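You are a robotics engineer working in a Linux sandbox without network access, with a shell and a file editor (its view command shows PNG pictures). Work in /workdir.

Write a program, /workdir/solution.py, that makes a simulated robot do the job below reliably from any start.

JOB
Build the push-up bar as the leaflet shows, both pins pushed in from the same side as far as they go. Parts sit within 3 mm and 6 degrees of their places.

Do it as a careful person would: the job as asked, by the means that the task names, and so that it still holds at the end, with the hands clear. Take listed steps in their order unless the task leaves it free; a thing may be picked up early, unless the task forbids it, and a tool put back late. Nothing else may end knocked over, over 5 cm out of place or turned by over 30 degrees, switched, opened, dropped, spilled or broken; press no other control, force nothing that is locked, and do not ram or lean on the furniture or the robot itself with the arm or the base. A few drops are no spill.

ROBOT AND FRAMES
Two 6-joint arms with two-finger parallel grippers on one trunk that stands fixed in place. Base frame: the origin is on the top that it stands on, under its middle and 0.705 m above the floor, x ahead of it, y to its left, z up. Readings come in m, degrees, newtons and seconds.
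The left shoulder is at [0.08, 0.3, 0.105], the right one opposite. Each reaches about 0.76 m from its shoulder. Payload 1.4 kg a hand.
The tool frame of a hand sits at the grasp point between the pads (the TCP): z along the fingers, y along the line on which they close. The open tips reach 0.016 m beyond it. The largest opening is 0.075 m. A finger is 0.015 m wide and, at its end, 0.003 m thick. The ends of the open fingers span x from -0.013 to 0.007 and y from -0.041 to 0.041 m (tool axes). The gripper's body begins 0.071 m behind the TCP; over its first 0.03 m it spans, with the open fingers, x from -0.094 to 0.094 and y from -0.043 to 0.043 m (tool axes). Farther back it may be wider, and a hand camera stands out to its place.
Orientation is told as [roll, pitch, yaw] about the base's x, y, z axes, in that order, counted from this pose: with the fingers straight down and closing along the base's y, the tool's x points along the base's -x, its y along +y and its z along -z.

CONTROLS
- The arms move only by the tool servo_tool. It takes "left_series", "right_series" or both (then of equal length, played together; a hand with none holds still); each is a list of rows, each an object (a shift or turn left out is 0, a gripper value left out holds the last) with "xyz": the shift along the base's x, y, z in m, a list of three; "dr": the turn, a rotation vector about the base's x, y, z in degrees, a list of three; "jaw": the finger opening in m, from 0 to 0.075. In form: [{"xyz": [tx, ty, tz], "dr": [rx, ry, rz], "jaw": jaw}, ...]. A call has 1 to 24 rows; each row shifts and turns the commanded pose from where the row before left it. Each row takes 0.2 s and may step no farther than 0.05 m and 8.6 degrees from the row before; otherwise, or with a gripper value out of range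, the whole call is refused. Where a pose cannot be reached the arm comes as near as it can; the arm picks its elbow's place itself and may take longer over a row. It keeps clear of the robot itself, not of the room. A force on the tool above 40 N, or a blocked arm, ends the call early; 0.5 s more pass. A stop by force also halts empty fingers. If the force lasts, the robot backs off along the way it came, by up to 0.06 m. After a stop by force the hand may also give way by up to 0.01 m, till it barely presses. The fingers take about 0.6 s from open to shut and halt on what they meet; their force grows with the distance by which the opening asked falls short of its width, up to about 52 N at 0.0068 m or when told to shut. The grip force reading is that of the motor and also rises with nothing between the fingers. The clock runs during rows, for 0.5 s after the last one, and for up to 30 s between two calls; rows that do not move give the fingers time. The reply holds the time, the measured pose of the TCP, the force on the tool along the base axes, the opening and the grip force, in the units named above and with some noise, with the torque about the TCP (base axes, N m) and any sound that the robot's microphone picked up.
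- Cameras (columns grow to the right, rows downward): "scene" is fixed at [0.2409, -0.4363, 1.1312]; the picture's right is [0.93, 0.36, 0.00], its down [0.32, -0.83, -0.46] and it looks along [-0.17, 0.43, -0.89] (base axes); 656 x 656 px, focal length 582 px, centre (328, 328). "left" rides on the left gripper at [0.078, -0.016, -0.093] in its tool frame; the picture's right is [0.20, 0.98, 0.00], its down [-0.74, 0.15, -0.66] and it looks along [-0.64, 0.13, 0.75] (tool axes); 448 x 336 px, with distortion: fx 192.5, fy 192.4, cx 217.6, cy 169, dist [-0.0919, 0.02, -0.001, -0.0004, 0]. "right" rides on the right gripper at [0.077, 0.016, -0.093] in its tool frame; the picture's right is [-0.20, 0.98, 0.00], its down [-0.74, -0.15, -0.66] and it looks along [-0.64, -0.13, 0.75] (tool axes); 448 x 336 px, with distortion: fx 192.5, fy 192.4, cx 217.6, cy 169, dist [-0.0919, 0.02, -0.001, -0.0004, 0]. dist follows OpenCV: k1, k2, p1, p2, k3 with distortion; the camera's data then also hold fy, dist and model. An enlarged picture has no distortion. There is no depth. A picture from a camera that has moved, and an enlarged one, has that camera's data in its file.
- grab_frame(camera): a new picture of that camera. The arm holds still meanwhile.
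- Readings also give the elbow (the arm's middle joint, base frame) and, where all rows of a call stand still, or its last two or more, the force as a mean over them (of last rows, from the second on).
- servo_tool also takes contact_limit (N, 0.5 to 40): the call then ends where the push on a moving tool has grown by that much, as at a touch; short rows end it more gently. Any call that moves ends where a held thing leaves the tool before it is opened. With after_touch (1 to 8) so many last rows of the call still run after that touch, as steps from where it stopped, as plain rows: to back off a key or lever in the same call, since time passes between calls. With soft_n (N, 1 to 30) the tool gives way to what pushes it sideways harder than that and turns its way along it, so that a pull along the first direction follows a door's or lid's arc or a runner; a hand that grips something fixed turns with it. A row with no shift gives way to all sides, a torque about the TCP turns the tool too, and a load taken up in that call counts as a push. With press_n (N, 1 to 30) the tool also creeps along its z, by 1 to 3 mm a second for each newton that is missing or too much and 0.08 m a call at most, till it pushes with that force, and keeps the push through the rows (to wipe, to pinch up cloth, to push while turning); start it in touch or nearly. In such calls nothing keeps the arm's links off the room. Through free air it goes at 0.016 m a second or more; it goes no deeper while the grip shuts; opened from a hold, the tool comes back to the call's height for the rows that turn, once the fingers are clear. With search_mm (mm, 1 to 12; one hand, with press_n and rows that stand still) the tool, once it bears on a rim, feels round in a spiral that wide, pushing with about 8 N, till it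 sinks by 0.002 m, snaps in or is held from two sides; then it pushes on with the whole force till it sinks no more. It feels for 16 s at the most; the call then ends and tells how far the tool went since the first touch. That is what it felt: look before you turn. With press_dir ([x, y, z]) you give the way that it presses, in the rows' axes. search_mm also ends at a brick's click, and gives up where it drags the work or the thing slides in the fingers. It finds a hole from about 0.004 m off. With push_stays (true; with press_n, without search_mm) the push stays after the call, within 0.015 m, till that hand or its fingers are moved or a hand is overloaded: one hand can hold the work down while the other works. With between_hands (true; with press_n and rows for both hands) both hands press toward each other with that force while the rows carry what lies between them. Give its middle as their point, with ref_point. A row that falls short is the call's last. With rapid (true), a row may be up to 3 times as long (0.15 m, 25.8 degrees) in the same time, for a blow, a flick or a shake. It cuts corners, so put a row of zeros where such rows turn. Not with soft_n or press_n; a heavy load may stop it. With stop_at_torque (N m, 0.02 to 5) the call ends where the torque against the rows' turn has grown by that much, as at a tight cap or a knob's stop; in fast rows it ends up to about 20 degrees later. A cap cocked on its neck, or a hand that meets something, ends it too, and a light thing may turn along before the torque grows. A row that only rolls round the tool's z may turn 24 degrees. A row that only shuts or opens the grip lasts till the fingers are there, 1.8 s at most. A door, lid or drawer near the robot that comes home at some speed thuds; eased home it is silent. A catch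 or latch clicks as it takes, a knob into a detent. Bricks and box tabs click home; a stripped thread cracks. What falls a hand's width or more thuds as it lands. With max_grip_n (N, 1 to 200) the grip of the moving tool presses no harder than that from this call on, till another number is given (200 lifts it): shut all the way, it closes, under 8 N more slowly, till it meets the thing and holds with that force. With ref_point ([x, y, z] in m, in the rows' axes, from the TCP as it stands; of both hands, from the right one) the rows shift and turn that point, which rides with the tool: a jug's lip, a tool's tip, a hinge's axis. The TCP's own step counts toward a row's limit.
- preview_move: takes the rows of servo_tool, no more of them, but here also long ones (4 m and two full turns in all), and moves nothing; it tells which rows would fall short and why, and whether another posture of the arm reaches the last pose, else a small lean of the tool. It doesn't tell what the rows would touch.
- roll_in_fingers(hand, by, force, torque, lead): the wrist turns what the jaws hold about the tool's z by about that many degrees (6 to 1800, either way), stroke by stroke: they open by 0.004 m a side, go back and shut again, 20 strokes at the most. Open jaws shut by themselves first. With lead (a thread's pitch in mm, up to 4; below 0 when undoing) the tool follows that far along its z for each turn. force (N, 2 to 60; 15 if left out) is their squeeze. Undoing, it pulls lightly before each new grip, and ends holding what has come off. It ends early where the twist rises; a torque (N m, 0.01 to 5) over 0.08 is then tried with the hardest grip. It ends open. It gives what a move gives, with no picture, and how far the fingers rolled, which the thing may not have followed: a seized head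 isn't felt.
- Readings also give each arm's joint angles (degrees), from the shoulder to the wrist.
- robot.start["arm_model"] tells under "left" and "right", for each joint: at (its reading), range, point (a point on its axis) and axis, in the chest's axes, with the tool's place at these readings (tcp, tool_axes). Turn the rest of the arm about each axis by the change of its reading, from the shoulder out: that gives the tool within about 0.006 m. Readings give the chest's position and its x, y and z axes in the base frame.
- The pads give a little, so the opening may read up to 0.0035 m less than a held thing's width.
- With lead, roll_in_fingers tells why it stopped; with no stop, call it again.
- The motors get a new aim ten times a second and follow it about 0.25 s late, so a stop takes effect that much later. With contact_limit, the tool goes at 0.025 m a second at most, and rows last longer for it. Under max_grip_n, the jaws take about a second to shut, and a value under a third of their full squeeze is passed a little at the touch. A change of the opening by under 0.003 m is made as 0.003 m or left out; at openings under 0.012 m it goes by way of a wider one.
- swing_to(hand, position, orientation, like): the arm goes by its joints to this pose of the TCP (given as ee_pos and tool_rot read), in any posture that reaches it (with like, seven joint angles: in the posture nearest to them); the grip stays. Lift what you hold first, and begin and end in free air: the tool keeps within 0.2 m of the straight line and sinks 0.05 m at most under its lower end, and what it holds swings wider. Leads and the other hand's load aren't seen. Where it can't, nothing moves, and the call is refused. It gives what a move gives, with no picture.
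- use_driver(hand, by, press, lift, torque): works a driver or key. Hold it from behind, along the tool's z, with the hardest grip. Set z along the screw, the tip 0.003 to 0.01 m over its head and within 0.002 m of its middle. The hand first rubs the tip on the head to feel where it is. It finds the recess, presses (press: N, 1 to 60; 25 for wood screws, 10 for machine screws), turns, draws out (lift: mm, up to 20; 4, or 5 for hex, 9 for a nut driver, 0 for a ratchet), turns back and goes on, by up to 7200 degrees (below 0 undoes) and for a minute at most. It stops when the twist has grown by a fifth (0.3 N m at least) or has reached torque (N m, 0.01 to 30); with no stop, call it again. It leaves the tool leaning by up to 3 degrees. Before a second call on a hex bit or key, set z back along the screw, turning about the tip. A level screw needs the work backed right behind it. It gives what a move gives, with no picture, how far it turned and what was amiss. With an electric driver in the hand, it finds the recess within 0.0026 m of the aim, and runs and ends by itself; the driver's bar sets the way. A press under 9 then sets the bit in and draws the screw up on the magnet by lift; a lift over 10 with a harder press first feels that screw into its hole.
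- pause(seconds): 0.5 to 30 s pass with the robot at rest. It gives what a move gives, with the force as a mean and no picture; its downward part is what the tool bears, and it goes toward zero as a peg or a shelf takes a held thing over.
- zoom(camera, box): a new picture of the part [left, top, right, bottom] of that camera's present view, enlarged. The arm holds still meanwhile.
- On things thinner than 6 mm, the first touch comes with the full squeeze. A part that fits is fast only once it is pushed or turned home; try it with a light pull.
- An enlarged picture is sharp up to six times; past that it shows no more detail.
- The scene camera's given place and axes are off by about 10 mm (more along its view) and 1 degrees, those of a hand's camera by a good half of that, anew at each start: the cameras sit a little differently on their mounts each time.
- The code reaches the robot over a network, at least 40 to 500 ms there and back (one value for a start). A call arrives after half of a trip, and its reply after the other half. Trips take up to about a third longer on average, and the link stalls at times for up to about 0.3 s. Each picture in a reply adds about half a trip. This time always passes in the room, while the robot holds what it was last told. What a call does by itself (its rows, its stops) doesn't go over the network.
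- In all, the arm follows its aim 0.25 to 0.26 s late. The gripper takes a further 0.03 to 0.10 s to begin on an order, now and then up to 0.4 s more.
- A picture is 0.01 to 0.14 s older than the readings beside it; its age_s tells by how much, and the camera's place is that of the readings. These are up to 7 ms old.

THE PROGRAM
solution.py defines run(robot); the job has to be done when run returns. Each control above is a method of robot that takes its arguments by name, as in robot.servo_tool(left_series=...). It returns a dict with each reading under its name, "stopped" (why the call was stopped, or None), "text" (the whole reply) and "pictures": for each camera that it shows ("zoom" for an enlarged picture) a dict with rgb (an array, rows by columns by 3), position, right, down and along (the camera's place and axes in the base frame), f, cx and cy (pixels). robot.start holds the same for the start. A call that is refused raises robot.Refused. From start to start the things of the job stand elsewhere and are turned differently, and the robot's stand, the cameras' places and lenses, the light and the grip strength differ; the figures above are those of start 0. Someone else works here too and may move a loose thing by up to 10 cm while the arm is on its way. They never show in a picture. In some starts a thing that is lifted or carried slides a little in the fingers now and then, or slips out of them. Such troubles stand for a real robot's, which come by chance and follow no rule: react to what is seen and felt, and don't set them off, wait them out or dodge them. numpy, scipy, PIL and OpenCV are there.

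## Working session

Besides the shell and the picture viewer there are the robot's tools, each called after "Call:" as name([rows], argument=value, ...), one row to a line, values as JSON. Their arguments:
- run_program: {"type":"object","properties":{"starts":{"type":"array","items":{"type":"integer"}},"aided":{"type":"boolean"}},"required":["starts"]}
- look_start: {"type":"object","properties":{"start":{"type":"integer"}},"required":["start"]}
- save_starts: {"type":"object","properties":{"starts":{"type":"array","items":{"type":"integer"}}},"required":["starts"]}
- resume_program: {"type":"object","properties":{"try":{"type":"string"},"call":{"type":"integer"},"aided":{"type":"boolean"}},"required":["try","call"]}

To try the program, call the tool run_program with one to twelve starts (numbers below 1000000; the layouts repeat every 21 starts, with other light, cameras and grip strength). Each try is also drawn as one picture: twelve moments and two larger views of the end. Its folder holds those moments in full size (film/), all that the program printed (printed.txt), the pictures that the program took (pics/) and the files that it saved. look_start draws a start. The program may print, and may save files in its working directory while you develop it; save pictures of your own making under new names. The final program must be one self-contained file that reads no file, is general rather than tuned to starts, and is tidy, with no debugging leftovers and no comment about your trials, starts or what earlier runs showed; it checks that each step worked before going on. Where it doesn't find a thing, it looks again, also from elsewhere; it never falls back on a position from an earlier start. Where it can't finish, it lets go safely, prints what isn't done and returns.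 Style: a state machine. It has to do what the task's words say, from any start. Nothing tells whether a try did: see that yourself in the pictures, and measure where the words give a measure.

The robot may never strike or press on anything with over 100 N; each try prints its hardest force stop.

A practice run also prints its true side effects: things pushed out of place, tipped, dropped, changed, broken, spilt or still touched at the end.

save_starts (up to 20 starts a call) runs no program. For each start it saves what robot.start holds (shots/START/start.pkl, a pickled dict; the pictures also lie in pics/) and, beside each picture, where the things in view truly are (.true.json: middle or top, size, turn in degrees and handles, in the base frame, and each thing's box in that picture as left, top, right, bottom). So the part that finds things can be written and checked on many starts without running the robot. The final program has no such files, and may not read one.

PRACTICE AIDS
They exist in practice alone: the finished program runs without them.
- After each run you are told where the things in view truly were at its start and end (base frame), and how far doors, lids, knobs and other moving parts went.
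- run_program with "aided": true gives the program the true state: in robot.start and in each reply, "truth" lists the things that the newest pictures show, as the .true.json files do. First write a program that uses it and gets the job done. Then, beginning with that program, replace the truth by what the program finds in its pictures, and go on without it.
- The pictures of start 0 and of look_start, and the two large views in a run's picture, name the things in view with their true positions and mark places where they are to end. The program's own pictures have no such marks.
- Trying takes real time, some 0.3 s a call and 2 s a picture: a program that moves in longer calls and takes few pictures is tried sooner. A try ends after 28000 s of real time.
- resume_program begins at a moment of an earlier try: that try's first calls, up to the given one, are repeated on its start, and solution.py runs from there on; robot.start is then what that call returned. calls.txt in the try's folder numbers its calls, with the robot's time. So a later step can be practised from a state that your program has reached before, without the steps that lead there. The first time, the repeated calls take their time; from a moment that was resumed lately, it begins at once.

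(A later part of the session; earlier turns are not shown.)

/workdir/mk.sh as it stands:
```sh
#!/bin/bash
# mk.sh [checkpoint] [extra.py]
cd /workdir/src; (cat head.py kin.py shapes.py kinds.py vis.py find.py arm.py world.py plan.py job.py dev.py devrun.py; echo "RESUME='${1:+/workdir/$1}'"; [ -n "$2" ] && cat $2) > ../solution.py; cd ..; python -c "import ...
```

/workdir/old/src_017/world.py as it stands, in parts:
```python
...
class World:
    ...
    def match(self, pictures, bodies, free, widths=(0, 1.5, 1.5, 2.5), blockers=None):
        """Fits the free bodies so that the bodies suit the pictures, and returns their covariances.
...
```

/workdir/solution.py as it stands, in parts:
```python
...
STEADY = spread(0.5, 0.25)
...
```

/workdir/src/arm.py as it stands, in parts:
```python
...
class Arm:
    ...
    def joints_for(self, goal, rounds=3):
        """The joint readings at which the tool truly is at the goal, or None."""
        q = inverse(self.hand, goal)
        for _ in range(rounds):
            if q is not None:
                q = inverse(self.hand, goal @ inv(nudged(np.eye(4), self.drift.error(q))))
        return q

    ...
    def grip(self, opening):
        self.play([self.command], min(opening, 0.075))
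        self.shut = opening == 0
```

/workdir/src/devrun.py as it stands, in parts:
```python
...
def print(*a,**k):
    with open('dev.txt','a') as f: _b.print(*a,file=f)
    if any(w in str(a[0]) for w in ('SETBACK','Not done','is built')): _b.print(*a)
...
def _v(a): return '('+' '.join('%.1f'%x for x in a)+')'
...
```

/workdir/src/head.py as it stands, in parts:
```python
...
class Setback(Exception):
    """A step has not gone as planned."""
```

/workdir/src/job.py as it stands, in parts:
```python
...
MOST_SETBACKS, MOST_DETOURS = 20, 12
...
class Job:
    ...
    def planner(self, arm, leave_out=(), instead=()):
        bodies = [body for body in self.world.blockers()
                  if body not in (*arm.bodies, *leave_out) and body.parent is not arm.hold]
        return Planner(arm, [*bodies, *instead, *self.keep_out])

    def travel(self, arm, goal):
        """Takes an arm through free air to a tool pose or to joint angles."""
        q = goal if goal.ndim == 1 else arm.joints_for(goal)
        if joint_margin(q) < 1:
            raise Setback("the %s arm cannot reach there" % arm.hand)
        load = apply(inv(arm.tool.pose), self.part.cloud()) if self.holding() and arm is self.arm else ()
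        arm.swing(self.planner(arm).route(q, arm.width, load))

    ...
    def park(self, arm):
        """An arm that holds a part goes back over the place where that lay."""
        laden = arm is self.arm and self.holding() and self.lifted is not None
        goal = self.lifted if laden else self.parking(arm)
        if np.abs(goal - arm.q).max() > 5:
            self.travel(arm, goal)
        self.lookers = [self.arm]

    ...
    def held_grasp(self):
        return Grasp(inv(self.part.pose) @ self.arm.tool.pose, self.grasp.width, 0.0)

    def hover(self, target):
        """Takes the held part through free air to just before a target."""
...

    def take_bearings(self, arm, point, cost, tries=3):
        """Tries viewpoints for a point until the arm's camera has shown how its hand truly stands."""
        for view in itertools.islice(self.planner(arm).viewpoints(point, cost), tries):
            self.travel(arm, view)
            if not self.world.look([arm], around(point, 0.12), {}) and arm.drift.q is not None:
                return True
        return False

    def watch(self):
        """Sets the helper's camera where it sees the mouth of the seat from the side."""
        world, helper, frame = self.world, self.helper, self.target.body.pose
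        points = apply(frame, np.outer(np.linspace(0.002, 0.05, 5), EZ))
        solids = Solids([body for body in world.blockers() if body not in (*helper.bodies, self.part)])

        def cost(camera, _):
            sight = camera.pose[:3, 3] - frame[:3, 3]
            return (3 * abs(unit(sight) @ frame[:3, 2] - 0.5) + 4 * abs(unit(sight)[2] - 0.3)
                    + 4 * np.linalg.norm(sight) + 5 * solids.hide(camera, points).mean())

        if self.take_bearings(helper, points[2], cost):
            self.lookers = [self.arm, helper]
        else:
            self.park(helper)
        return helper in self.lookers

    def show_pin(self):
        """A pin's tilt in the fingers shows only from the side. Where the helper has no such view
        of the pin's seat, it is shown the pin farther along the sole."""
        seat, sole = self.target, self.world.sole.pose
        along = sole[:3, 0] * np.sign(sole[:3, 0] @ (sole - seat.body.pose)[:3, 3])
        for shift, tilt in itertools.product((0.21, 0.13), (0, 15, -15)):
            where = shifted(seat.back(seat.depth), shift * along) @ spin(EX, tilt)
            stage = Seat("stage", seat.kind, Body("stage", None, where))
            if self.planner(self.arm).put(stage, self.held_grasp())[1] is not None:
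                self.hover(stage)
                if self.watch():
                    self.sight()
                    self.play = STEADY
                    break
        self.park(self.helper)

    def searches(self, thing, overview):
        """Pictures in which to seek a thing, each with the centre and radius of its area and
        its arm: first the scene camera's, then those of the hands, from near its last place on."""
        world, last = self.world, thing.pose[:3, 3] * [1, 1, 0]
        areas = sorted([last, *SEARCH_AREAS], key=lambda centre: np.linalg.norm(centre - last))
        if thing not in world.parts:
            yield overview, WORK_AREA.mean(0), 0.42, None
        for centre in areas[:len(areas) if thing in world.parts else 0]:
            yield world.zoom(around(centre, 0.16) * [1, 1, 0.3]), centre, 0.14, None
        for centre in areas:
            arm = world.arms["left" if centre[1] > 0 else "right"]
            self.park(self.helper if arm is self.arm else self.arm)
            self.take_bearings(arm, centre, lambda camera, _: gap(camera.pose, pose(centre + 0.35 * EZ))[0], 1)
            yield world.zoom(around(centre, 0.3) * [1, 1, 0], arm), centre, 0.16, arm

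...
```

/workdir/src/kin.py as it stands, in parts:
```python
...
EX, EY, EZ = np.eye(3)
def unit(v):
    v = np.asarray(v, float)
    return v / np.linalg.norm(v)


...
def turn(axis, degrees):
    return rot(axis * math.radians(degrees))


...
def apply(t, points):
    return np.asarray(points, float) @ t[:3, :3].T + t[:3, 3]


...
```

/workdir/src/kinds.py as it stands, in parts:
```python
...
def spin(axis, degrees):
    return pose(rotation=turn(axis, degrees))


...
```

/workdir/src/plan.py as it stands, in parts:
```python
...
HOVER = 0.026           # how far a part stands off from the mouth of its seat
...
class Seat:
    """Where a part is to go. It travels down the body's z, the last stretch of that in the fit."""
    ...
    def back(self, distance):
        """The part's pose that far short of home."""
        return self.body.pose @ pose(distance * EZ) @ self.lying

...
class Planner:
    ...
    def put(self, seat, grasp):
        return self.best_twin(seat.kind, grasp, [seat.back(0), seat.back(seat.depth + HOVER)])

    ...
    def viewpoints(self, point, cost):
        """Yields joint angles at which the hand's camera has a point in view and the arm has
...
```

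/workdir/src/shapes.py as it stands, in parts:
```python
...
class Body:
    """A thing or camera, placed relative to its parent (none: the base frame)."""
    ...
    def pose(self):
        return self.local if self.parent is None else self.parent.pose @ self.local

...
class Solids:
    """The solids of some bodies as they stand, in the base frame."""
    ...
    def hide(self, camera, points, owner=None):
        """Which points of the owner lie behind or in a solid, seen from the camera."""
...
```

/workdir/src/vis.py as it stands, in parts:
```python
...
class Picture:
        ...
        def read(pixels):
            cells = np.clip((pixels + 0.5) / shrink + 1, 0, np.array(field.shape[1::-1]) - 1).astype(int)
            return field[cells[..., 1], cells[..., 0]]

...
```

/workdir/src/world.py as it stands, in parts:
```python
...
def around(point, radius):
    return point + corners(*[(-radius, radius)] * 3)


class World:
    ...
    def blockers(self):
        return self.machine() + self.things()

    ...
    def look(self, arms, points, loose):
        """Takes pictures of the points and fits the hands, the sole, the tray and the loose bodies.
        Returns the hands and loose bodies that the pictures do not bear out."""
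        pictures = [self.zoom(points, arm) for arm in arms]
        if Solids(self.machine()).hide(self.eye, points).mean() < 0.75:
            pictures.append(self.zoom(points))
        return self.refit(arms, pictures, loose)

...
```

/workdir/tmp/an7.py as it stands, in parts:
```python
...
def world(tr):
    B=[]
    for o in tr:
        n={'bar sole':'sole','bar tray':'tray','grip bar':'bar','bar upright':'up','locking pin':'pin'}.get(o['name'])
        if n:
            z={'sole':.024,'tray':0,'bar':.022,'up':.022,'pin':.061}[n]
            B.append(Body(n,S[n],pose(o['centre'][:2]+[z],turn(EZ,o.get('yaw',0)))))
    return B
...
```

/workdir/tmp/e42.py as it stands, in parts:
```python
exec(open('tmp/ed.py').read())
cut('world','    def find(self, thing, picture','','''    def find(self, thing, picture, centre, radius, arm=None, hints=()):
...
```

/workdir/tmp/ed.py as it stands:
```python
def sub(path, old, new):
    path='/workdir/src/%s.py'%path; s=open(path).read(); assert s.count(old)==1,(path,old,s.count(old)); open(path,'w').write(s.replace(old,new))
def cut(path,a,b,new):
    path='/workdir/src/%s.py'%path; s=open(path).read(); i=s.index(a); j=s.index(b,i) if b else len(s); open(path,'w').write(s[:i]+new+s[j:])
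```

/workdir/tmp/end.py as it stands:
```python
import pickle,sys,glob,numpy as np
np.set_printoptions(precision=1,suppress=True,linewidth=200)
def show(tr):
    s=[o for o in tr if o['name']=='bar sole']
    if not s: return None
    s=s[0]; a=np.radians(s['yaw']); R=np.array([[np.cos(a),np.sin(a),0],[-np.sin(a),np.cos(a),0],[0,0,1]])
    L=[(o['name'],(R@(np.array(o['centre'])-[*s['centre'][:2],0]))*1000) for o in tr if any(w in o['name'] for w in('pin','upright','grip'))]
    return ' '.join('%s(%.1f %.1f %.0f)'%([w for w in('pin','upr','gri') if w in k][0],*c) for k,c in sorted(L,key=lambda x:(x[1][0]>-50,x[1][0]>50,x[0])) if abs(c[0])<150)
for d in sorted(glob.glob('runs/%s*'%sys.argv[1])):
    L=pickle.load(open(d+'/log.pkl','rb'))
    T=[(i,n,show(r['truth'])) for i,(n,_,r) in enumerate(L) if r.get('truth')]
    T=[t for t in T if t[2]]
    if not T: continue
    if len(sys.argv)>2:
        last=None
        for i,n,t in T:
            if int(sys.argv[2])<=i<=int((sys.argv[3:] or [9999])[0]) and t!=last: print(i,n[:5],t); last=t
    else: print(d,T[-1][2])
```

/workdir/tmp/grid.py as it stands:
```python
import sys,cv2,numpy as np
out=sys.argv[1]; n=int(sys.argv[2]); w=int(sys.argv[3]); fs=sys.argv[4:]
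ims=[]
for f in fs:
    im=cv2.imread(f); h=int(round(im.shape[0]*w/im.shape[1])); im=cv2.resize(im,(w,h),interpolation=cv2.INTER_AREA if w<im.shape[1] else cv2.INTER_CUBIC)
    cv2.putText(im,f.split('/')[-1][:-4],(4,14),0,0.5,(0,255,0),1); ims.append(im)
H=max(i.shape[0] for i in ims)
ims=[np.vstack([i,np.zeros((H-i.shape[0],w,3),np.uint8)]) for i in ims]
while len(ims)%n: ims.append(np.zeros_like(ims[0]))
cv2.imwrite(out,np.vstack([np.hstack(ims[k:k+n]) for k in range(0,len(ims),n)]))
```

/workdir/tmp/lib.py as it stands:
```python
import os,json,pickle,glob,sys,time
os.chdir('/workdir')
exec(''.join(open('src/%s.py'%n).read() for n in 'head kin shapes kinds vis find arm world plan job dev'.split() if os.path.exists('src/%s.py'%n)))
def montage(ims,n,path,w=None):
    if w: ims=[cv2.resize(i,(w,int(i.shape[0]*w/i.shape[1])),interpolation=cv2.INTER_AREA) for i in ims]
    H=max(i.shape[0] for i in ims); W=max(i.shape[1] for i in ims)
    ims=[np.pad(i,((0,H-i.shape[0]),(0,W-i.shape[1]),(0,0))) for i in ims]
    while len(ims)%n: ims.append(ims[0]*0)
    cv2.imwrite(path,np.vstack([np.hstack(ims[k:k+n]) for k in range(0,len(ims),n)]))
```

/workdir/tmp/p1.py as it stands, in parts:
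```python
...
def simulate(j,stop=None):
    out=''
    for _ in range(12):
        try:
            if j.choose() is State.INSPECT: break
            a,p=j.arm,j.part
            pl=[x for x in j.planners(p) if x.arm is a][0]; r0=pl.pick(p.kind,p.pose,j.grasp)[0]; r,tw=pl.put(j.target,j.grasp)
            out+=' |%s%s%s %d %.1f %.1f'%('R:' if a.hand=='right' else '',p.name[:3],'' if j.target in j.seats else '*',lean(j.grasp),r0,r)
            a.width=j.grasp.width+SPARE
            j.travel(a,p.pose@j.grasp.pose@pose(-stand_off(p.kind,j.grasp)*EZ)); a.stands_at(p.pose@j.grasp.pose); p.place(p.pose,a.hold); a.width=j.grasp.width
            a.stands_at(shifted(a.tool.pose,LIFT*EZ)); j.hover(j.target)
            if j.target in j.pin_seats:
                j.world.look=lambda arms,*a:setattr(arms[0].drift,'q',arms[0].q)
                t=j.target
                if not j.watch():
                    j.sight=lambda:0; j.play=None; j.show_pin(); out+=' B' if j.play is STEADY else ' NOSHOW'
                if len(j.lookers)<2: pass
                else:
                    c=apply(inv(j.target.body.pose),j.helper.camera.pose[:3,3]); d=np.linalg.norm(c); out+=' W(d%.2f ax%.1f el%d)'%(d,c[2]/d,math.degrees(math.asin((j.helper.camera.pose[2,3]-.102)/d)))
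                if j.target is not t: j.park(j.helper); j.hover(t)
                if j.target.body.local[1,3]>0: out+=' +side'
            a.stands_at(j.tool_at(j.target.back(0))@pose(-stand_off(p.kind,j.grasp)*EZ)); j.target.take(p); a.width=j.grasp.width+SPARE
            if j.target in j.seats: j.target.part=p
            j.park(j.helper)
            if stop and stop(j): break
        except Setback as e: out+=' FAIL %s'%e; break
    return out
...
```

View /workdir/tmp/g.jpg

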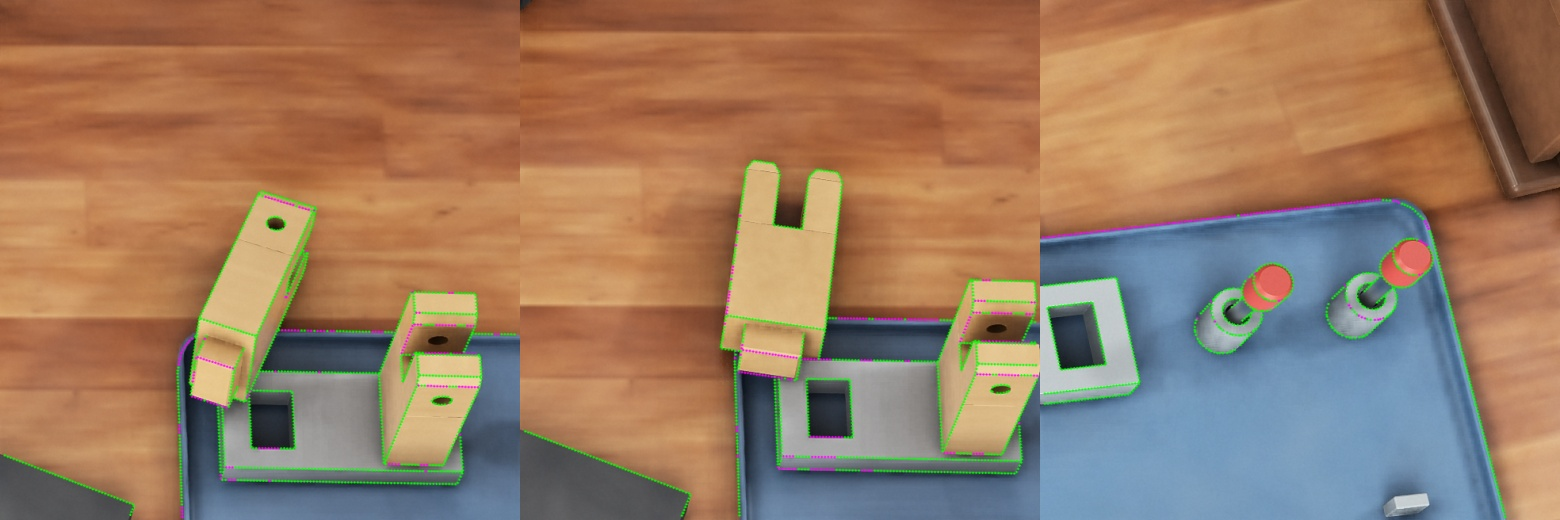

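```bash
cd /workdir && ./mk.sh && python tmp/f2.py 3 9 2>&1 | tail -3 | cut -c1-200; cat tmp/sum.py
```

```text
3 eye [ 0.   2.6  7.2 -1.3 -0.3 -0.1] 0s 30s 12  [('sol', [-1.0, -0.0, 2.0]), ('tra', [-1.0, -1.0, -0.0]), ('upr', [-1.0, 1.0, -1.0])] 4
9 eye [  0.1  -0.1 -11.9   0.5  -0.1  -0.3] 0s 10s 7  [('sol', [0.0, -0.0, 2.0]), ('tra', [-0.0, 1.0, -0.0]), ('upr', [0.0, 1.0, -1.0])] 5
"""short account of runs"""
import sys,glob,re
for pat in sys.argv[1:]:
  for d in sorted(glob.glob('/workdir/runs/%s*'%pat)):
    try: L=open(d+'/dev.txt').read().split('\n')
    except FileNotFoundError: continue
    out=d.split('/')[-1]+':'; st=''
    for l in L:
        m=re.match(r'([A-Z_]+) #(\d+)',l)
        if m:
            st=m[1]
            if st in('ENTER','PUSH','LAY','SURVEY','INSPECT'): out+=' '+st[0]
        elif m:=re.match(r'\s+plan (\w)\w+ (\w+).*-> (.*) z in',l): out+='\n  %s %s>%s'%(m[1],m[2][:3],m[3][:3])
        elif m:=re.match(r'\s+short (\S+) aside (\S+)',l):
            if st=='ENTER': out+=' %.0f/%s'%(float(m[1]),m[2])
            elif st=='PUSH': out+=' '+m[1]
        elif 'SETBACK' in l: out+=' !!'+l.strip()[8:90].replace('Setback ','')
        elif 'MISSING' in l: out+=' (miss%s %s)'%(l.split()[0],l.split('MISSING')[1].split()[0])
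        elif 'find#' in l and 't=' not in l and int(re.search(r'#(\d+)',l)[1])>14: out+=' {%s}'%re.sub(r'\(.*?\) ','',l.strip(),count=1)[4:70]
        elif 'confirm' in l and 'False' in l: out+=' {%s}'%l.strip()[7:].split('(')[0]
        elif 'built' in l: out+=' BUILT'
        elif 'Not done' in l: out+=l
    print(out)
```

Call:
run_program(starts=[9,18], aided=true)

```text
start 9: the program ran to its end; ended at 482 s after 320 calls; force stops 0; side effects: none; picture: runs/019_start9/film.png
truly, at the start (base frame, m): bar sole middle [0.169, -0.046, 0.012], turned 48.0 degrees; grip bar middle [0.441, 0.153, 0.022], turned 35.0 degrees; bar upright middle [0.292, 0.184, 0.063], turned 35.0 degrees; locking pin middle [0.411, 0.267, 0.041], turned 35.0 degrees; bar upright middle [0.35, 0.224, 0.063], turned 35.0 degrees; locking pin middle [0.465, 0.304, 0.041], turned 35.0 degrees; bar tray middle [0.41, 0.199, 0.014], turned 35.0 degrees; coffee pad middle [0.371, 0.513, 0.018], turned 135.0 degrees; coffee pad middle [0.371, 0.513, 0.006], turned 135.0 degrees; coffee mill middle [0.516, 0.502, 0.083], turned 45.0 degrees; coffee mill drawer middle [0.532, 0.486, 0.032], slid to 0.0 (shut 0.0, open 0.075); coffee mill crank middle [0.564, 0.549, 0.198], turned to 0.0 degrees (shut 0.0, open 360.0); coffee carafe middle [0.335, 0.623, 0.058], turned -55.0 degrees; cup of coffee beans middle [0.544, 0.629, 0.035], turned 135.0 degrees
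truly, at the end (base frame, m): bar sole middle [0.169, -0.046, 0.012], turned 48.0 degrees; grip bar middle [0.169, -0.046, 0.102], turned -132.0 degrees; bar upright middle [0.098, -0.124, 0.066], turned -132.0 degrees; locking pin middle [0.103, -0.128, 0.101], turned -132.0 degrees; bar upright middle [0.239, 0.032, 0.066], turned 48.0 degrees; locking pin middle [0.244, 0.028, 0.101], turned -132.0 degrees; coffee carafe middle [0.335, 0.623, 0.058], turned -55.0 degrees; coffee pad middle [0.371, 0.513, 0.018], turned 135.0 degrees; coffee pad middle [0.371, 0.513, 0.006], turned 135.0 degrees; coffee mill crank middle [0.564, 0.549, 0.198], turned to 0.0 degrees (shut 0.0, open 360.0); coffee mill middle [0.516, 0.502, 0.083], turned 45.0 degrees; coffee mill drawer middle [0.532, 0.486, 0.032], slid to 0.0 (shut 0.0, open 0.075); cup of coffee beans middle [0.544, 0.629, 0.035], turned 135.0 degrees; bar tray middle [0.41, 0.199, 0.014], turned 35.0 degrees
truly, parts that move: coffee mill drawer slides from 0 (shut) to 75 (open) mm: 0 at the start, 0 to 0 on the way, 0 at the end; coffee mill crank turns from 0 (shut) to 360 (open) degrees: 0 at the start, 0 to 0 on the way, 0 at the end
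The push-up bar is built, with both pins pushed home from the same side.

start 18: the program ran to its end; ended at 549 s after 331 calls; force stops 0; side effects: none; picture: runs/019_start18/film.png
truly, at the start (base frame, m): bar sole middle [0.151, -0.054, 0.012], turned 30.0 degrees; grip bar middle [0.463, 0.156, 0.022], turned 38.0 degrees; bar upright middle [0.312, 0.177, 0.063], turned 38.0 degrees; locking pin middle [0.426, 0.267, 0.041], turned 38.0 degrees; bar upright middle [0.367, 0.221, 0.063], turned 38.0 degrees; locking pin middle [0.477, 0.308, 0.041], turned 38.0 degrees; bar tray middle [0.429, 0.199, 0.014], turned 38.0 degrees; coffee pad middle [0.371, 0.513, 0.018], turned 135.0 degrees; coffee mill middle [0.516, 0.502, 0.083], turned 45.0 degrees; coffee pad middle [0.371, 0.513, 0.006], turned 135.0 degrees; coffee mill drawer middle [0.532, 0.486, 0.032], slid to 0.0 (shut 0.0, open 0.075); coffee mill crank middle [0.564, 0.549, 0.198], turned to 0.0 degrees (shut 0.0, open 360.0); coffee dripper middle [0.333, 0.626, 0.159], turned -55.0 degrees; coffee carafe middle [0.335, 0.623, 0.058], turned -55.0 degrees; cup of coffee beans middle [0.544, 0.629, 0.035], turned 135.0 degrees
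truly, at the end (base frame, m): bar sole middle [0.151, -0.054, 0.012], turned 30.0 degrees; grip bar middle [0.151, -0.054, 0.102], turned 30.0 degrees; bar upright middle [0.06, -0.106, 0.066], turned -150.0 degrees; locking pin middle [0.063, -0.112, 0.101], turned -150.0 degrees; bar upright middle [0.241, 0.0, 0.066], turned 30.0 degrees; locking pin middle [0.245, -0.005, 0.101], turned 30.0 degrees; coffee dripper middle [0.333, 0.626, 0.159], turned -55.0 degrees; coffee carafe middle [0.335, 0.623, 0.058], turned -55.0 degrees; coffee pad middle [0.371, 0.513, 0.018], turned 135.0 degrees; coffee pad middle [0.371, 0.513, 0.006], turned 135.0 degrees; coffee mill crank middle [0.564, 0.549, 0.198], turned to 0.0 degrees (shut 0.0, open 360.0); coffee mill middle [0.516, 0.502, 0.083], turned 45.0 degrees
truly, parts that move: coffee mill drawer slides from 0 (shut) to 75 (open) mm: 0 at the start, 0 to 0 on the way, 0 at the end; coffee mill crank turns from 0 (shut) to 360 (open) degrees: 0 at the start, 0 to 0 on the way, 0 at the end
  SETBACK #197 Setback not seen as expected: forks
The push-up bar is built, with both pins pushed home from the same side.
```

```bash
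cd /workdir && python - <<'E'
s=open('tmp/sum.py').read()
s=s.replace("'LAY','SURVEY'","'LAY','SURVEY','PRESS'").replace("out+=' '+st[0]","out+=' '+(st[0] if st!='PRESS' else 'Pr')").replace("        elif 'SETBACK' in l","        elif m:=re.match(r'\\s+seated (\\S+)',l): out+=' ='+m[1]\n        elif 'SETBACK' in l")
open('tmp/sum.py','w').write(s)
E
python tmp/sum.py 019; python tmp/end.py 019; grep -B12 -A8 "SETBACK #197" runs/019_start18/dev.txt | cut -c1-230;  python tmp/grid.py tmp/g.jpg 1 1000 runs/019_start18/look_197.jpg
```

```text
019_start18: S
  l upr>fir E 17/1.6 18/1.9 23/0.5 12/0.6 22/1.1 9/0.6 P 0.6 =1.0
  l upr>sec E 21/0.7 8/0.3 P 0.3 =0.6
  l gri>gri E 43/2.0 42/1.0 35/1.7 P 19.6 7.3 1.1 =0.5
  l pin>spo L =0.3
  l pin>fir E 60/5.0 60/2.1 61/1.9 59/1.4 49/1.9 P 37.8 26.2 23.0 23.0 21.6 (miss#197 forks) !!#197 not seen as expected: forks E 61/3.2 62/0.7 50/0.5 P 37.2 24.7 12.0 0.4 Pr =0.7 =0.3 =0.2
  l pin>spo L =0.0
  l pin>sec E 61/2.5 62/1.4 62/1.9 63/2.1 61/1.0 49/1.1 P 36.6 23.5 11.1 -0.1 Pr =-0.1 =0.0 =-0.0 I BUILT
019_start9: S
  l upr>fir E 19/2.7 20/2.4 19/2.2 18/2.7 20/2.1 21/1.0 7/0.6 P 1.2 =0.9
  l upr>sec E 22/0.9 9/0.3 P 0.8 =0.7
  l gri>gri E 43/3.0 44/1.1 30/0.6 P 25.9 15.5 -0.1 =0.1
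  l pin>spo L =0.1
  l pin>fir E 60/3.2 60/1.2 50/0.6 P 36.0 22.3 8.0 -0.2 Pr =-0.8 =-0.1 =-0.3
  l pin>spo L =-0.0
  l pin>sec E 60/4.9 62/0.8 50/1.3 P 37.2 22.5 9.0 -0.1 Pr =0.3 =-0.1 =-0.2 I BUILT
runs/019_start18 upr(-104.8 0.5 66) pin(-105.2 -6.2 101) gri(0.0 0.0 102) upr(104.9 1.8 66) pin(105.9 -4.6 101)
runs/019_start9 upr(-105.5 0.6 66) pin(-105.1 -5.8 101) gri(0.0 0.0 102) upr(104.8 0.2 66) pin(105.2 -6.2 101)
PUSH #179 t=283
   #182 [l s100/43 u61/104 g71/109 p78/51] [s s98/59 u92/171 g86/89 p100/17] ERRpin(0.6 -0.6 -2.2) 3s
      short 37.8 aside 3.0 turned 1.1 (0.3 -3.0) w16.4
   #185 [l s100/41 u83/153 g82/169 p75/37] [s s96/83 u94/148 g91/83] dhold(0.5 0.5 -0.2 0.0 -2.4 0.6) ERRpin(0.2 -0.7 -3.2) 3s
      short 26.2 aside 5.3 turned 2.4 (-0.8 -5.3) w16.4
   #188 [l s71/41 u92/155 g70/168 p86/34] [s s96/89 u81/148 g85/81] dsock(0.3 0.3 0.6 -1.5 0.2 -0.5) ERRpin(0.2 -0.2 -4.5) 2s
      short 23.0 aside 5.9 turned 1.3 (-0.3 -5.9) w16.4
   #191 [l s76/40 u94/147 g72/171 p79/36] [s s97/89 u89/147 g88/81] dsock(0.4 0.4 0.8 -1.9 0.1 -0.4) dfork(0.5 0.9 -0.3 1.1 0.4 -1.3) ERRpin(-0.2 -0.7 -4.2) 3s
      short 23.0 aside 6.2 turned 1.7 (-0.5 -6.2) w16.4
   #194 [l s100/40 u95/150 g76/173 p62/37] [s s99/88 u93/151 g91/80] dL(1.0 -1.9 0.3 0.0 -0.2 0.1) dhold(0.9 -0.1 -1.8 0.0 2.2 0.2) dsock(0.3 0.4 0.6 -1.3 0.0 -0.0) ERRpin(1.0 1.9 -1.7) 4s
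      short 21.6 aside 3.8 turned 1.2 (2.4 -3.0) w16.4
   #197 [l u22/167 g7/165 p68/34] [s s100/88 u20/136 g37/76] ERRgri(2.0 -1.0 -1.1) MISSING forks 5s
  SETBACK #197 Setback not seen as expected: forks
RECOVER #197 t=314
CARRY #198 t=323
   #204 [r s97/25 t58/53 u94/96 g86/69 p51/33 p95/16] [s s98/114 t94/200 u73/50 u78/15 g92/113] dR(-16.7 3.0 -13.4 1.9 -5.0 1.2) ERRpin(4.1 1.7 -0.1) 1s
   #206 [l p98/91] [r s95/19 t80/127 u95/207 g68/67 p26/88 p55/25] dhold(-0.8 -0.7 0.5 -0.1 2.3 -3.2) ERRpin(2.1 0.2 0.9) 1s
      short 27.8 aside 0.8 turned 3.9 (-0.8 0.2) w16.4
   #211 [l s100/49 p74/88] [s s95/115 u94/185 g83/65 p81/49] dL(-0.2 1.8 -0.3 -0.2 -0.0 -0.4) 2s
      short 80.8 aside 1.1 turned 0.3 (1.1 -0.0) w16.4
ENTER #211 t=349
```

View /workdir/tmp/g.jpg

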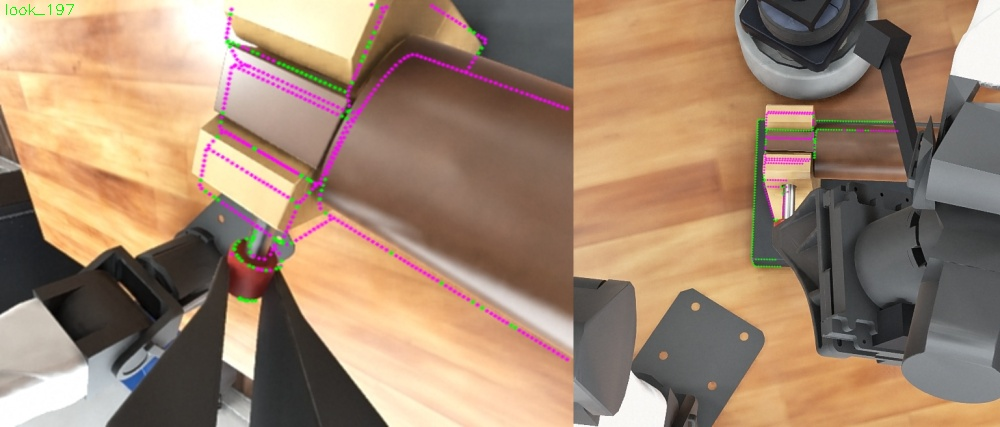

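```bash
cd /workdir && sed -n '/CARRY #15/,/PUSH #179/p' runs/019_start18/dev.txt | cut -c1-200; python tmp/end.py 019_start18 165 198 | cut -c1-110; python tmp/grid.py tmp/g.jpg 2 800 runs/019_start18/look_179.jpg runs/019_start18/look_182.jpg runs/019_start18/look_185.jpg runs/019_start18/look_188.jpg
```

```text
CARRY #155 t=242
   #161 [l s100/44 p78/85] [s s92/97 u95/172 g89/49 p78/44] dL(-1.1 1.6 0.5 -0.5 -0.4 -0.3) dhold(0.6 0.0 4.2 0.0 -1.5 0.3) 2s
      short 82.6 aside 5.5 turned 2.0 (-3.7 -4.1) w16.4
ENTER #161 t=257
   #164 [l s100/52 u92/57 g94/33 p70/89] [s s100/75 u92/186 g89/81 p87/46] 2s
      short 60.2 aside 5.0 turned 0.5 (-0.1 -5.0) w16.4
   #168 [l s100/54 u96/58 g93/34 p67/92] [s s98/75 u93/186 g90/83 p93/46] 2s
      short 60.5 aside 2.1 turned 0.6 (0.4 -2.1) w16.4
   #172 [l s100/55 u92/56 g96/33 p68/92] [s s100/76 u92/185 g90/84 p91/47] 2s
      short 61.0 aside 1.9 turned 0.3 (0.1 -1.9) w16.4
   #176 [l s100/53 u87/65 g100/36 p69/92] [s s100/75 u93/183 g89/87 p90/46] 2s
      short 59.2 aside 1.4 turned 0.3 (0.4 -1.3) w16.4
   #179 [l s100/49 u78/109 g84/53 p67/69] [s s98/62 u89/166 g89/88 p99/31] 3s
      short 48.7 aside 1.9 turned 0.7 (-0.6 -1.8) w16.4
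PUSH #179 t=283
165 servo upr(-105.3 -0.4 66) pin(-107.7 -84.5 104) gri(0.5 0.9 102) upr(104.9 1.8 66)
166 servo upr(-105.3 -0.4 66) pin(-104.4 -66.8 99) gri(0.5 0.9 102) upr(104.9 1.8 66)
169 servo upr(-105.3 -0.4 66) pin(-106.3 -84.1 105) gri(0.5 0.9 102) upr(104.9 1.8 66)
170 servo upr(-105.3 -0.4 66) pin(-104.9 -67.6 99) gri(0.5 0.9 102) upr(104.9 1.8 66)
173 servo upr(-105.3 -0.4 66) pin(-107.2 -83.6 103) gri(0.5 0.9 102) upr(104.9 1.8 66)
174 servo upr(-105.3 -0.4 66) pin(-103.9 -65.9 100) gri(0.5 0.9 102) upr(104.9 1.8 66)
177 servo upr(-105.3 -0.4 66) pin(-104.9 -53.7 102) gri(0.5 0.9 102) upr(104.9 1.8 66)
180 servo upr(-104.8 0.5 66) pin(-104.3 -42.6 102) gri(0.5 0.9 102) upr(104.9 1.8 66)
183 servo upr(-104.8 0.5 66) pin(-104.5 -30.9 102) gri(0.5 0.9 102) upr(104.9 1.8 66)
186 servo upr(-104.3 1.3 67) pin(-104.2 -26.5 103) gri(1.0 1.7 103) upr(105.8 1.3 66)
189 servo upr(-104.3 1.3 67) pin(-103.7 -25.6 103) gri(1.0 1.7 103) upr(104.9 1.8 66)
192 servo upr(-104.3 1.3 67) pin(-104.2 -26.5 102) gri(1.0 1.7 103) upr(104.9 1.8 66)
195 servo upr(-105.2 1.8 67) pin(-104.5 -25.1 104) gri(0.1 2.2 103) upr(104.9 1.8 66)
197 zoom upr(-105.2 1.8 67) pin(-104.5 -25.1 104) gri(-0.7 2.7 103) upr(104.9 1.8 66)
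198 servo upr(-105.3 -0.4 66) pin(-108.2 -85.4 97) gri(0.0 0.0 102) upr(104.9 1.8 66)
```

View /workdir/tmp/g.jpg

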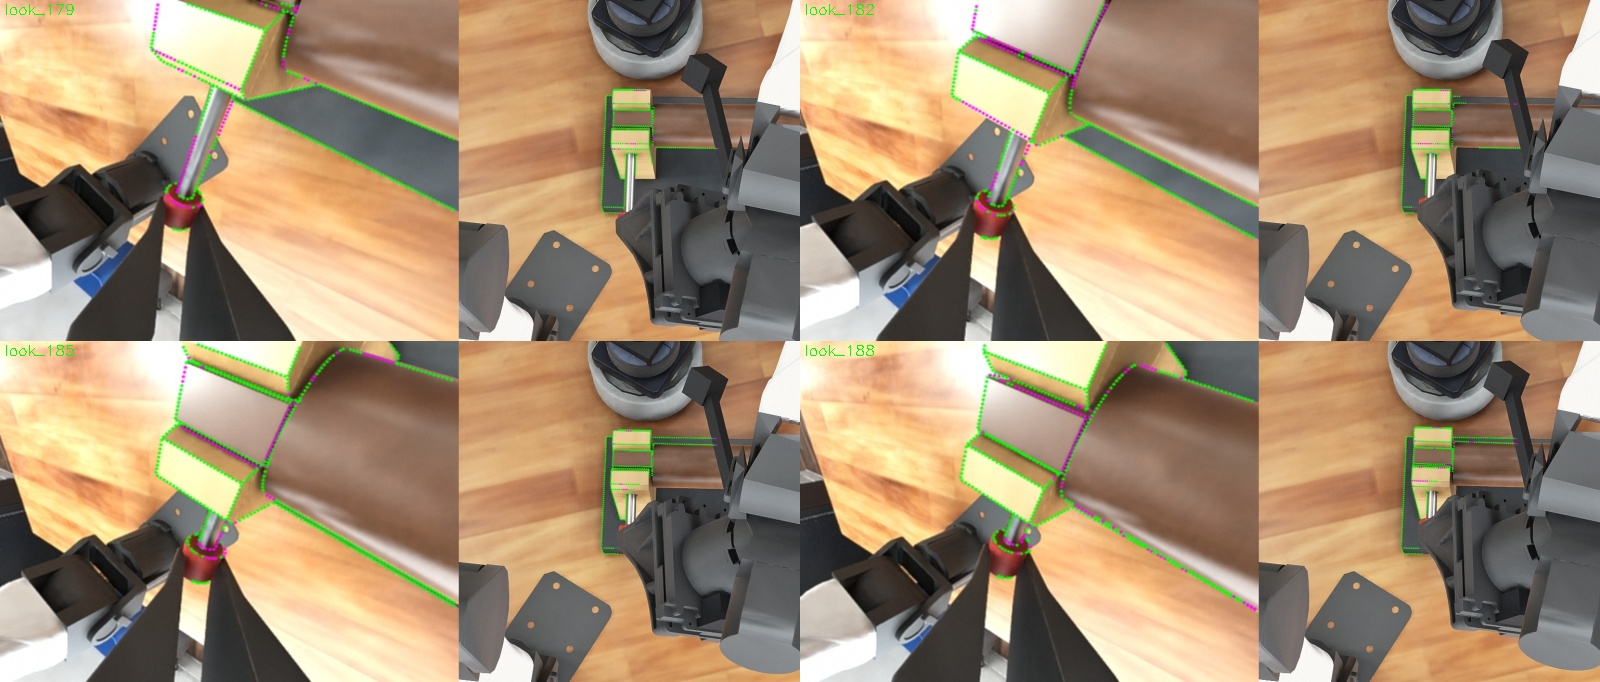

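```bash
cd /workdir && cat > tmp/e43.py <<'E'
exec(open('tmp/ed.py').read())
cut('job','    def take_bearings(self','    def searches(self','''    def take_bearings(self, arm, point, cost, tries=3):
        """Tries viewpoints for a point until the arm's camera has shown how its hand truly stands."""
        for view in itertools.islice(self.planner(arm).viewpoints(point, cost), tries):
            self.travel(arm, view)
            if not self.world.look([arm], around(point, 0.12), {}) and arm.drift.q is not None:
                return True
        return False

    def side_view(self, seat, bodies):
        """The point before a seat's mouth, and what it costs a camera to see that from the side."""
        frame, solids = seat.body.pose, Solids(bodies)
        points = apply(frame, np.outer(np.linspace(0.002, 0.05, 5), EZ))

        def cost(camera, _):
            sight = camera.pose[:3, 3] - frame[:3, 3]
            return (3 * abs(unit(sight) @ frame[:3, 2] - 0.5) + 4 * abs(unit(sight)[2] - 0.3)
                    + 4 * np.linalg.norm(sight) + 5 * solids.hide(camera, points).mean())

        return points[2], cost

    def watch(self):
        """Sets the helper's camera where it sees the mouth of the target from the side."""
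        helper = self.helper
        bodies = [body for body in self.world.blockers() if body not in (*helper.bodies, self.part)]
        if self.take_bearings(helper, *self.side_view(self.target, bodies)):
            self.lookers = [self.arm, helper]
        else:
            self.park(helper)
        return helper in self.lookers

    def stages(self):
        """Yields places in free air beside the sole where the helper could see the held pin from the side."""
        arm, seat, sole, grasp = self.arm, self.target, self.world.sole.pose, self.held_grasp()
        start = seat.back(seat.depth)
        for shift, swing, tilt in itertools.product((0.21, 0.13, 0.3, -0.13), (0, 25, -25), (0, 15, -15)):
            where = pose(start[:3, 3] + shift * sole[:3, 0] + 0.02 * EZ, turn(EZ, swing) @ start[:3, :3])
            stage = Seat("stage", seat.kind, Body("stage", None, where @ spin(EX, tilt)))
            twin = self.planner(arm).put(stage, grasp)[1]
            if twin is not None:
                ghost = arm.ghost(arm.joints_for(stage.back(HOVER) @ twin @ grasp.pose, 1))
                views = self.planner(self.helper, arm.bodies, ghost).viewpoints(*self.side_view(stage, ghost))
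                if next(views, None) is not None:
                    yield stage

    def show_pin(self):
        """A pin's tilt in the fingers shows only from the side. Where the helper has no such view
        of the pin's seat, it is shown the pin elsewhere."""
        for stage in itertools.islice(self.stages(), 3):
            self.hover(stage)
            if self.watch():
                self.sight()
                self.play = STEADY
                break
        self.park(self.helper)

''')
E
python tmp/e43.py; sed -i "s/j.sight=lambda:0; j.play=None; j.show_pin(); out+=' B' if j.play is STEADY else ' NOSHOW'/j.sight=lambda:0; j.play=None; t1=time.time(); j.show_pin(); out+=(' B%s'%(apply(inv(j.world.sole.pose),j.target.body.pose[:3,3])*100).round() if j.play is STEADY else ' NOSHOW')+'%.0fs'%(time.time()-t1)/" tmp/p1.py; (python tmp/p1.py 0 3 5 6 9 11 > tmp/p1a.out & python tmp/p1.py 12 13 14 15 17 18 > tmp/p1b.out; wait) 2>&1 | tail -3; cat tmp/p1a.out tmp/p1b.out | sed 's/.*gri/gri/'
```

```text
gri 24 1.0 1.0 |pin* -52 1.0 0.7 |pin 90 1.0 0.8 B[11. -8. 10.]2s |pin* 60 1.0 1.0 |pin 97 1.0 0.8 W(d0.27 ax0.6 el16) 10s
gri 0 0.9 0.9 |pin* 60 1.0 0.8 |pin 104 1.0 0.7 B[11. -8. 10.]2s |pin* -60 0.7 0.4 |pin 104 1.0 0.7 W(d0.36 ax0.2 el18) 12s
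gri 0 0.9 0.9 |pin* 60 1.0 1.0 |pin 97 1.0 0.7 B[10. -8. 10.]2s |pin* 60 1.0 1.0 |pin 104 1.0 0.7 B[31. -8. 10.]5s 15s
gri -12 1.0 1.0 |pin* 60 1.0 1.0 |pin 97 1.0 0.9 B[10. -8. 10.]2s |pin* 60 1.0 1.0 |pin 104 1.0 0.7 W(d0.39 ax0.2 el17) 10s
gri 12 1.0 1.0 |pin* 60 1.0 1.0 |pin 97 1.0 0.9 B[10. -8. 10.]3s |pin* 60 1.0 1.0 |pin 97 1.0 0.9 W(d0.26 ax0.6 el16) 10s
gri 0 0.9 0.9 |pin* 60 1.0 1.0 |pin 97 1.0 0.9 B[10. -8. 10.]1s |pin* 60 1.0 1.0 |pin 104 0.8 0.7 W(d0.33 ax0.2 el14) 9s
gri 12 1.0 1.0 |pin* 60 1.0 1.0 |pin 97 1.0 0.9 B[10. -8. 10.]2s |pin* 60 1.0 1.0 |pin 90 1.0 0.9 W(d0.24 ax0.4 el17) 10s
gri 12 1.0 0.9 |pin* 60 1.0 1.0 |pin 97 1.0 0.9 B[10. -8. 10.]2s |pin* 60 1.0 1.0 |pin 90 1.0 0.9 W(d0.31 ax0.4 el19) 10s
gri 0 0.9 0.9 |pin* 60 1.0 0.6 |pin 97 0.7 0.5 B[11. -8. 10.]5s |pin* -52 1.0 0.7 |pin 97 1.0 0.9 W(d0.33 ax0.5 el6) 14s
gri 12 1.0 1.0 |pin* 60 1.0 1.0 |pin 97 1.0 0.9 B[11. -8. 10.]3s |pin* -52 1.0 0.7 |pin 97 0.9 0.8 W(d0.28 ax0.5 el19) 11s
gri 0 0.9 0.9 |pin* 60 1.0 1.0 |pin 104 1.0 0.6 B[10. -8. 10.]2s |pin* 60 1.0 1.0 |R:pin -60 0.8 0.8 NOSHOW7s 30s
gri 0 0.9 0.9 |pin* 60 1.0 1.0 |pin 97 1.0 0.7 B[10. -8. 10.]2s |pin* 60 1.0 1.0 |pin 104 1.0 0.7 B[31. -8. 10.]4s 11s
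```

```bash
cd /workdir && cat > src/x3.py <<'E'
DEV_SETBACKS=18; MOST_SETBACKS=40
_DROPS={'upright':[0.55,0.85,None,0.3,None],'grip bar':[0.6,0.3,None],'pin':[0.5,0.7,0.4,None,None,None,0.2,0.9]}
_hover=Job.hover
def _hover2(self,target):
    L=_DROPS[self.part.name]; share=L.pop(0) if L and target.name!='stage' else None
    if share is None: return _hover(self,target)
    arm=self.arm; sw=arm.swing
    def swing(path):
        del arm.swing
        sw(path[:max(1,int(share*len(path)))]); print('   DROP at',_v(1000*self.part.pose[:3,3])); arm.grip(self.grasp.width+0.02); arm.grip(0.0)
        raise Setback('dropped on purpose')
    arm.swing=swing
    try: _hover(self,target)
    finally: arm.__dict__.pop('swing',None)
Job.hover=_hover2
E
ls runs/019_start9/ck_*CARRY*; ./mk.sh $(ls runs/019_start9/ck_*CARRY* | head -1) x3.py
```

```text
runs/019_start9/ck_034_CARRY.pkl
runs/019_start9/ck_085_CARRY.pkl
runs/019_start9/ck_115_CARRY.pkl
runs/019_start9/ck_157_CARRY.pkl
runs/019_start9/ck_182_CARRY.pkl
runs/019_start9/ck_240_CARRY.pkl
runs/019_start9/ck_265_CARRY.pkl
```

Call:
resume_program(try="019_start9", call=34, aided=true)

```text
start 9: the program ran to its end; ended at 426 s after 221 calls; force stops 0; side effects: none; picture: runs/020_start9/film.png
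truly, at the start (base frame, m): bar sole middle [0.169, -0.046, 0.012], turned 48.0 degrees; grip bar middle [0.441, 0.153, 0.022], turned 35.0 degrees; bar upright middle [0.292, 0.184, 0.063], turned 35.0 degrees; locking pin middle [0.411, 0.267, 0.041], turned 35.0 degrees; bar upright middle [0.35, 0.224, 0.063], turned 35.0 degrees; locking pin middle [0.465, 0.304, 0.041], turned 35.0 degrees; bar tray middle [0.41, 0.199, 0.014], turned 35.0 degrees; coffee pad middle [0.371, 0.513, 0.018], turned 135.0 degrees; coffee pad middle [0.371, 0.513, 0.006], turned 135.0 degrees; coffee mill middle [0.516, 0.502, 0.083], turned 45.0 degrees; coffee mill drawer middle [0.532, 0.486, 0.032], slid to 0.0 (shut 0.0, open 0.075); coffee mill crank middle [0.564, 0.549, 0.198], turned to 0.0 degrees (shut 0.0, open 360.0); coffee carafe middle [0.335, 0.623, 0.058], turned -55.0 degrees; cup of coffee beans middle [0.544, 0.629, 0.035], turned 135.0 degrees
truly, at the end (base frame, m): bar sole middle [0.169, -0.046, 0.012], turned 48.0 degrees; grip bar middle [0.441, 0.153, 0.022], turned 35.0 degrees; bar upright middle [0.15, 0.251, 0.015], turned -84.0 degrees; locking pin middle [0.411, 0.267, 0.041], turned 35.0 degrees; bar upright middle [0.35, 0.224, 0.063], turned 35.0 degrees; locking pin middle [0.465, 0.304, 0.041], turned 35.0 degrees; coffee dripper middle [0.333, 0.626, 0.159], turned -55.0 degrees; bar tray middle [0.41, 0.199, 0.014], turned 35.0 degrees; coffee carafe middle [0.335, 0.623, 0.058], turned -55.0 degrees; coffee pad middle [0.371, 0.513, 0.018], turned 135.0 degrees; coffee pad middle [0.371, 0.513, 0.006], turned 135.0 degrees; coffee mill crank middle [0.564, 0.549, 0.198], turned to 0.0 degrees (shut 0.0, open 360.0); coffee mill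 middle [0.516, 0.502, 0.083], turned 45.0 degrees; coffee mill drawer middle [0.532, 0.486, 0.032], slid to 0.0 (shut 0.0, open 0.075); cup of coffee beans middle [0.544, 0.629, 0.035], turned 135.0 degrees; kitchen scale middle [0.488, 0.785, 0.009], turned 45.0 degrees
truly, parts that move: coffee mill drawer slides from 0 (shut) to 75 (open) mm: 0 at the start, 0 to 0 on the way, 0 at the end; coffee mill crank turns from 0 (shut) to 360 (open) degrees: 0 at the start, 0 to 0 on the way, 0 at the end
obot_link.py", line 67, in call
           ~~~~~~~~~~~~^^
Refused: it found no way there; nothing moved

  SETBACK #254 Refused it found no way there; nothing moved
SETBACK Traceback (most recent call last):
  File "solution.py", line 2215, in _step2
    try: new=_step(self,state)
             ~~~~~^^^^^^^^^^^^
  File "solution.py", line 1619, in step
    return getattr(self, state.name.lower())()
           ~~~~~~~~~~~~~~~~~~~~~~~~~~~~~~~~~^^
  File "solution.py", line 2070, in recover
    each.rebase()
    ~~~~~~~~~~~^^
  File "solution.py", line 1042, in rebase
    self.note(self.robot.swing_to(hand=self.hand, position=list(reply[self.hand + "_ee_pos"]),
              ~~~~~~~~~~~~~~~~~~~^^^^^^^^^^^^^^^^^^^^^^^^^^^^^^^^^^^^^^^^^^^^^^^^^^^^^^^^^^^^^
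                                  orientation=list(reply[self.hand + "_tool_rot"])))
                                  ^^^^^^^^^^^^^^^^^^^^^^^^^^^^^^^^^^^^^^^^^^^^^^^^^
  File "solution.py", line 2118, in f
    r = getattr(self._r, name)(**kw)
           ~~~~~~~~~~~~^^
Refused: it found no way there; nothing moved

  SETBACK #255 Refused it found no way there; nothing moved
SETBACK Traceback (most recent call last):
  File "solution.py", line 2215, in _step2
    try: new=_step(self,state)
             ~~~~~^^^^^^^^^^^^
  File "solution.py", line 1619, in step
    return getattr(self, state.name.lower())()
           ~~~~~~~~~~~~~~~~~~~~~~~~~~~~~~~~~^^
  File "solution.py", line 2070, in recover
    each.rebase()
    ~~~~~~~~~~~^^
  File "solution.py", line 1042, in rebase
    self.note(self.robot.swing_to(hand=self.hand, position=list(reply[self.hand + "_ee_pos"]),
              ~~~~~~~~~~~~~~~~~~~^^^^^^^^^^^^^^^^^^^^^^^^^^^^^^^^^^^^^^^^^^^^^^^^^^^^^^^^^^^^^
                                  orientation=list(reply[self.hand + "_tool_rot"])))
                                  ^^^^^^^^^^^^^^^^^^^^^^^^^^^^^^^^^^^^^^^^^^^^^^^^^
  File "solution.py", line 2118, in f
    r = getattr(self._r, name)(**kw)
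           ~~~~~~~~~~~~^^
Refused: it found no way there; nothing moved
```

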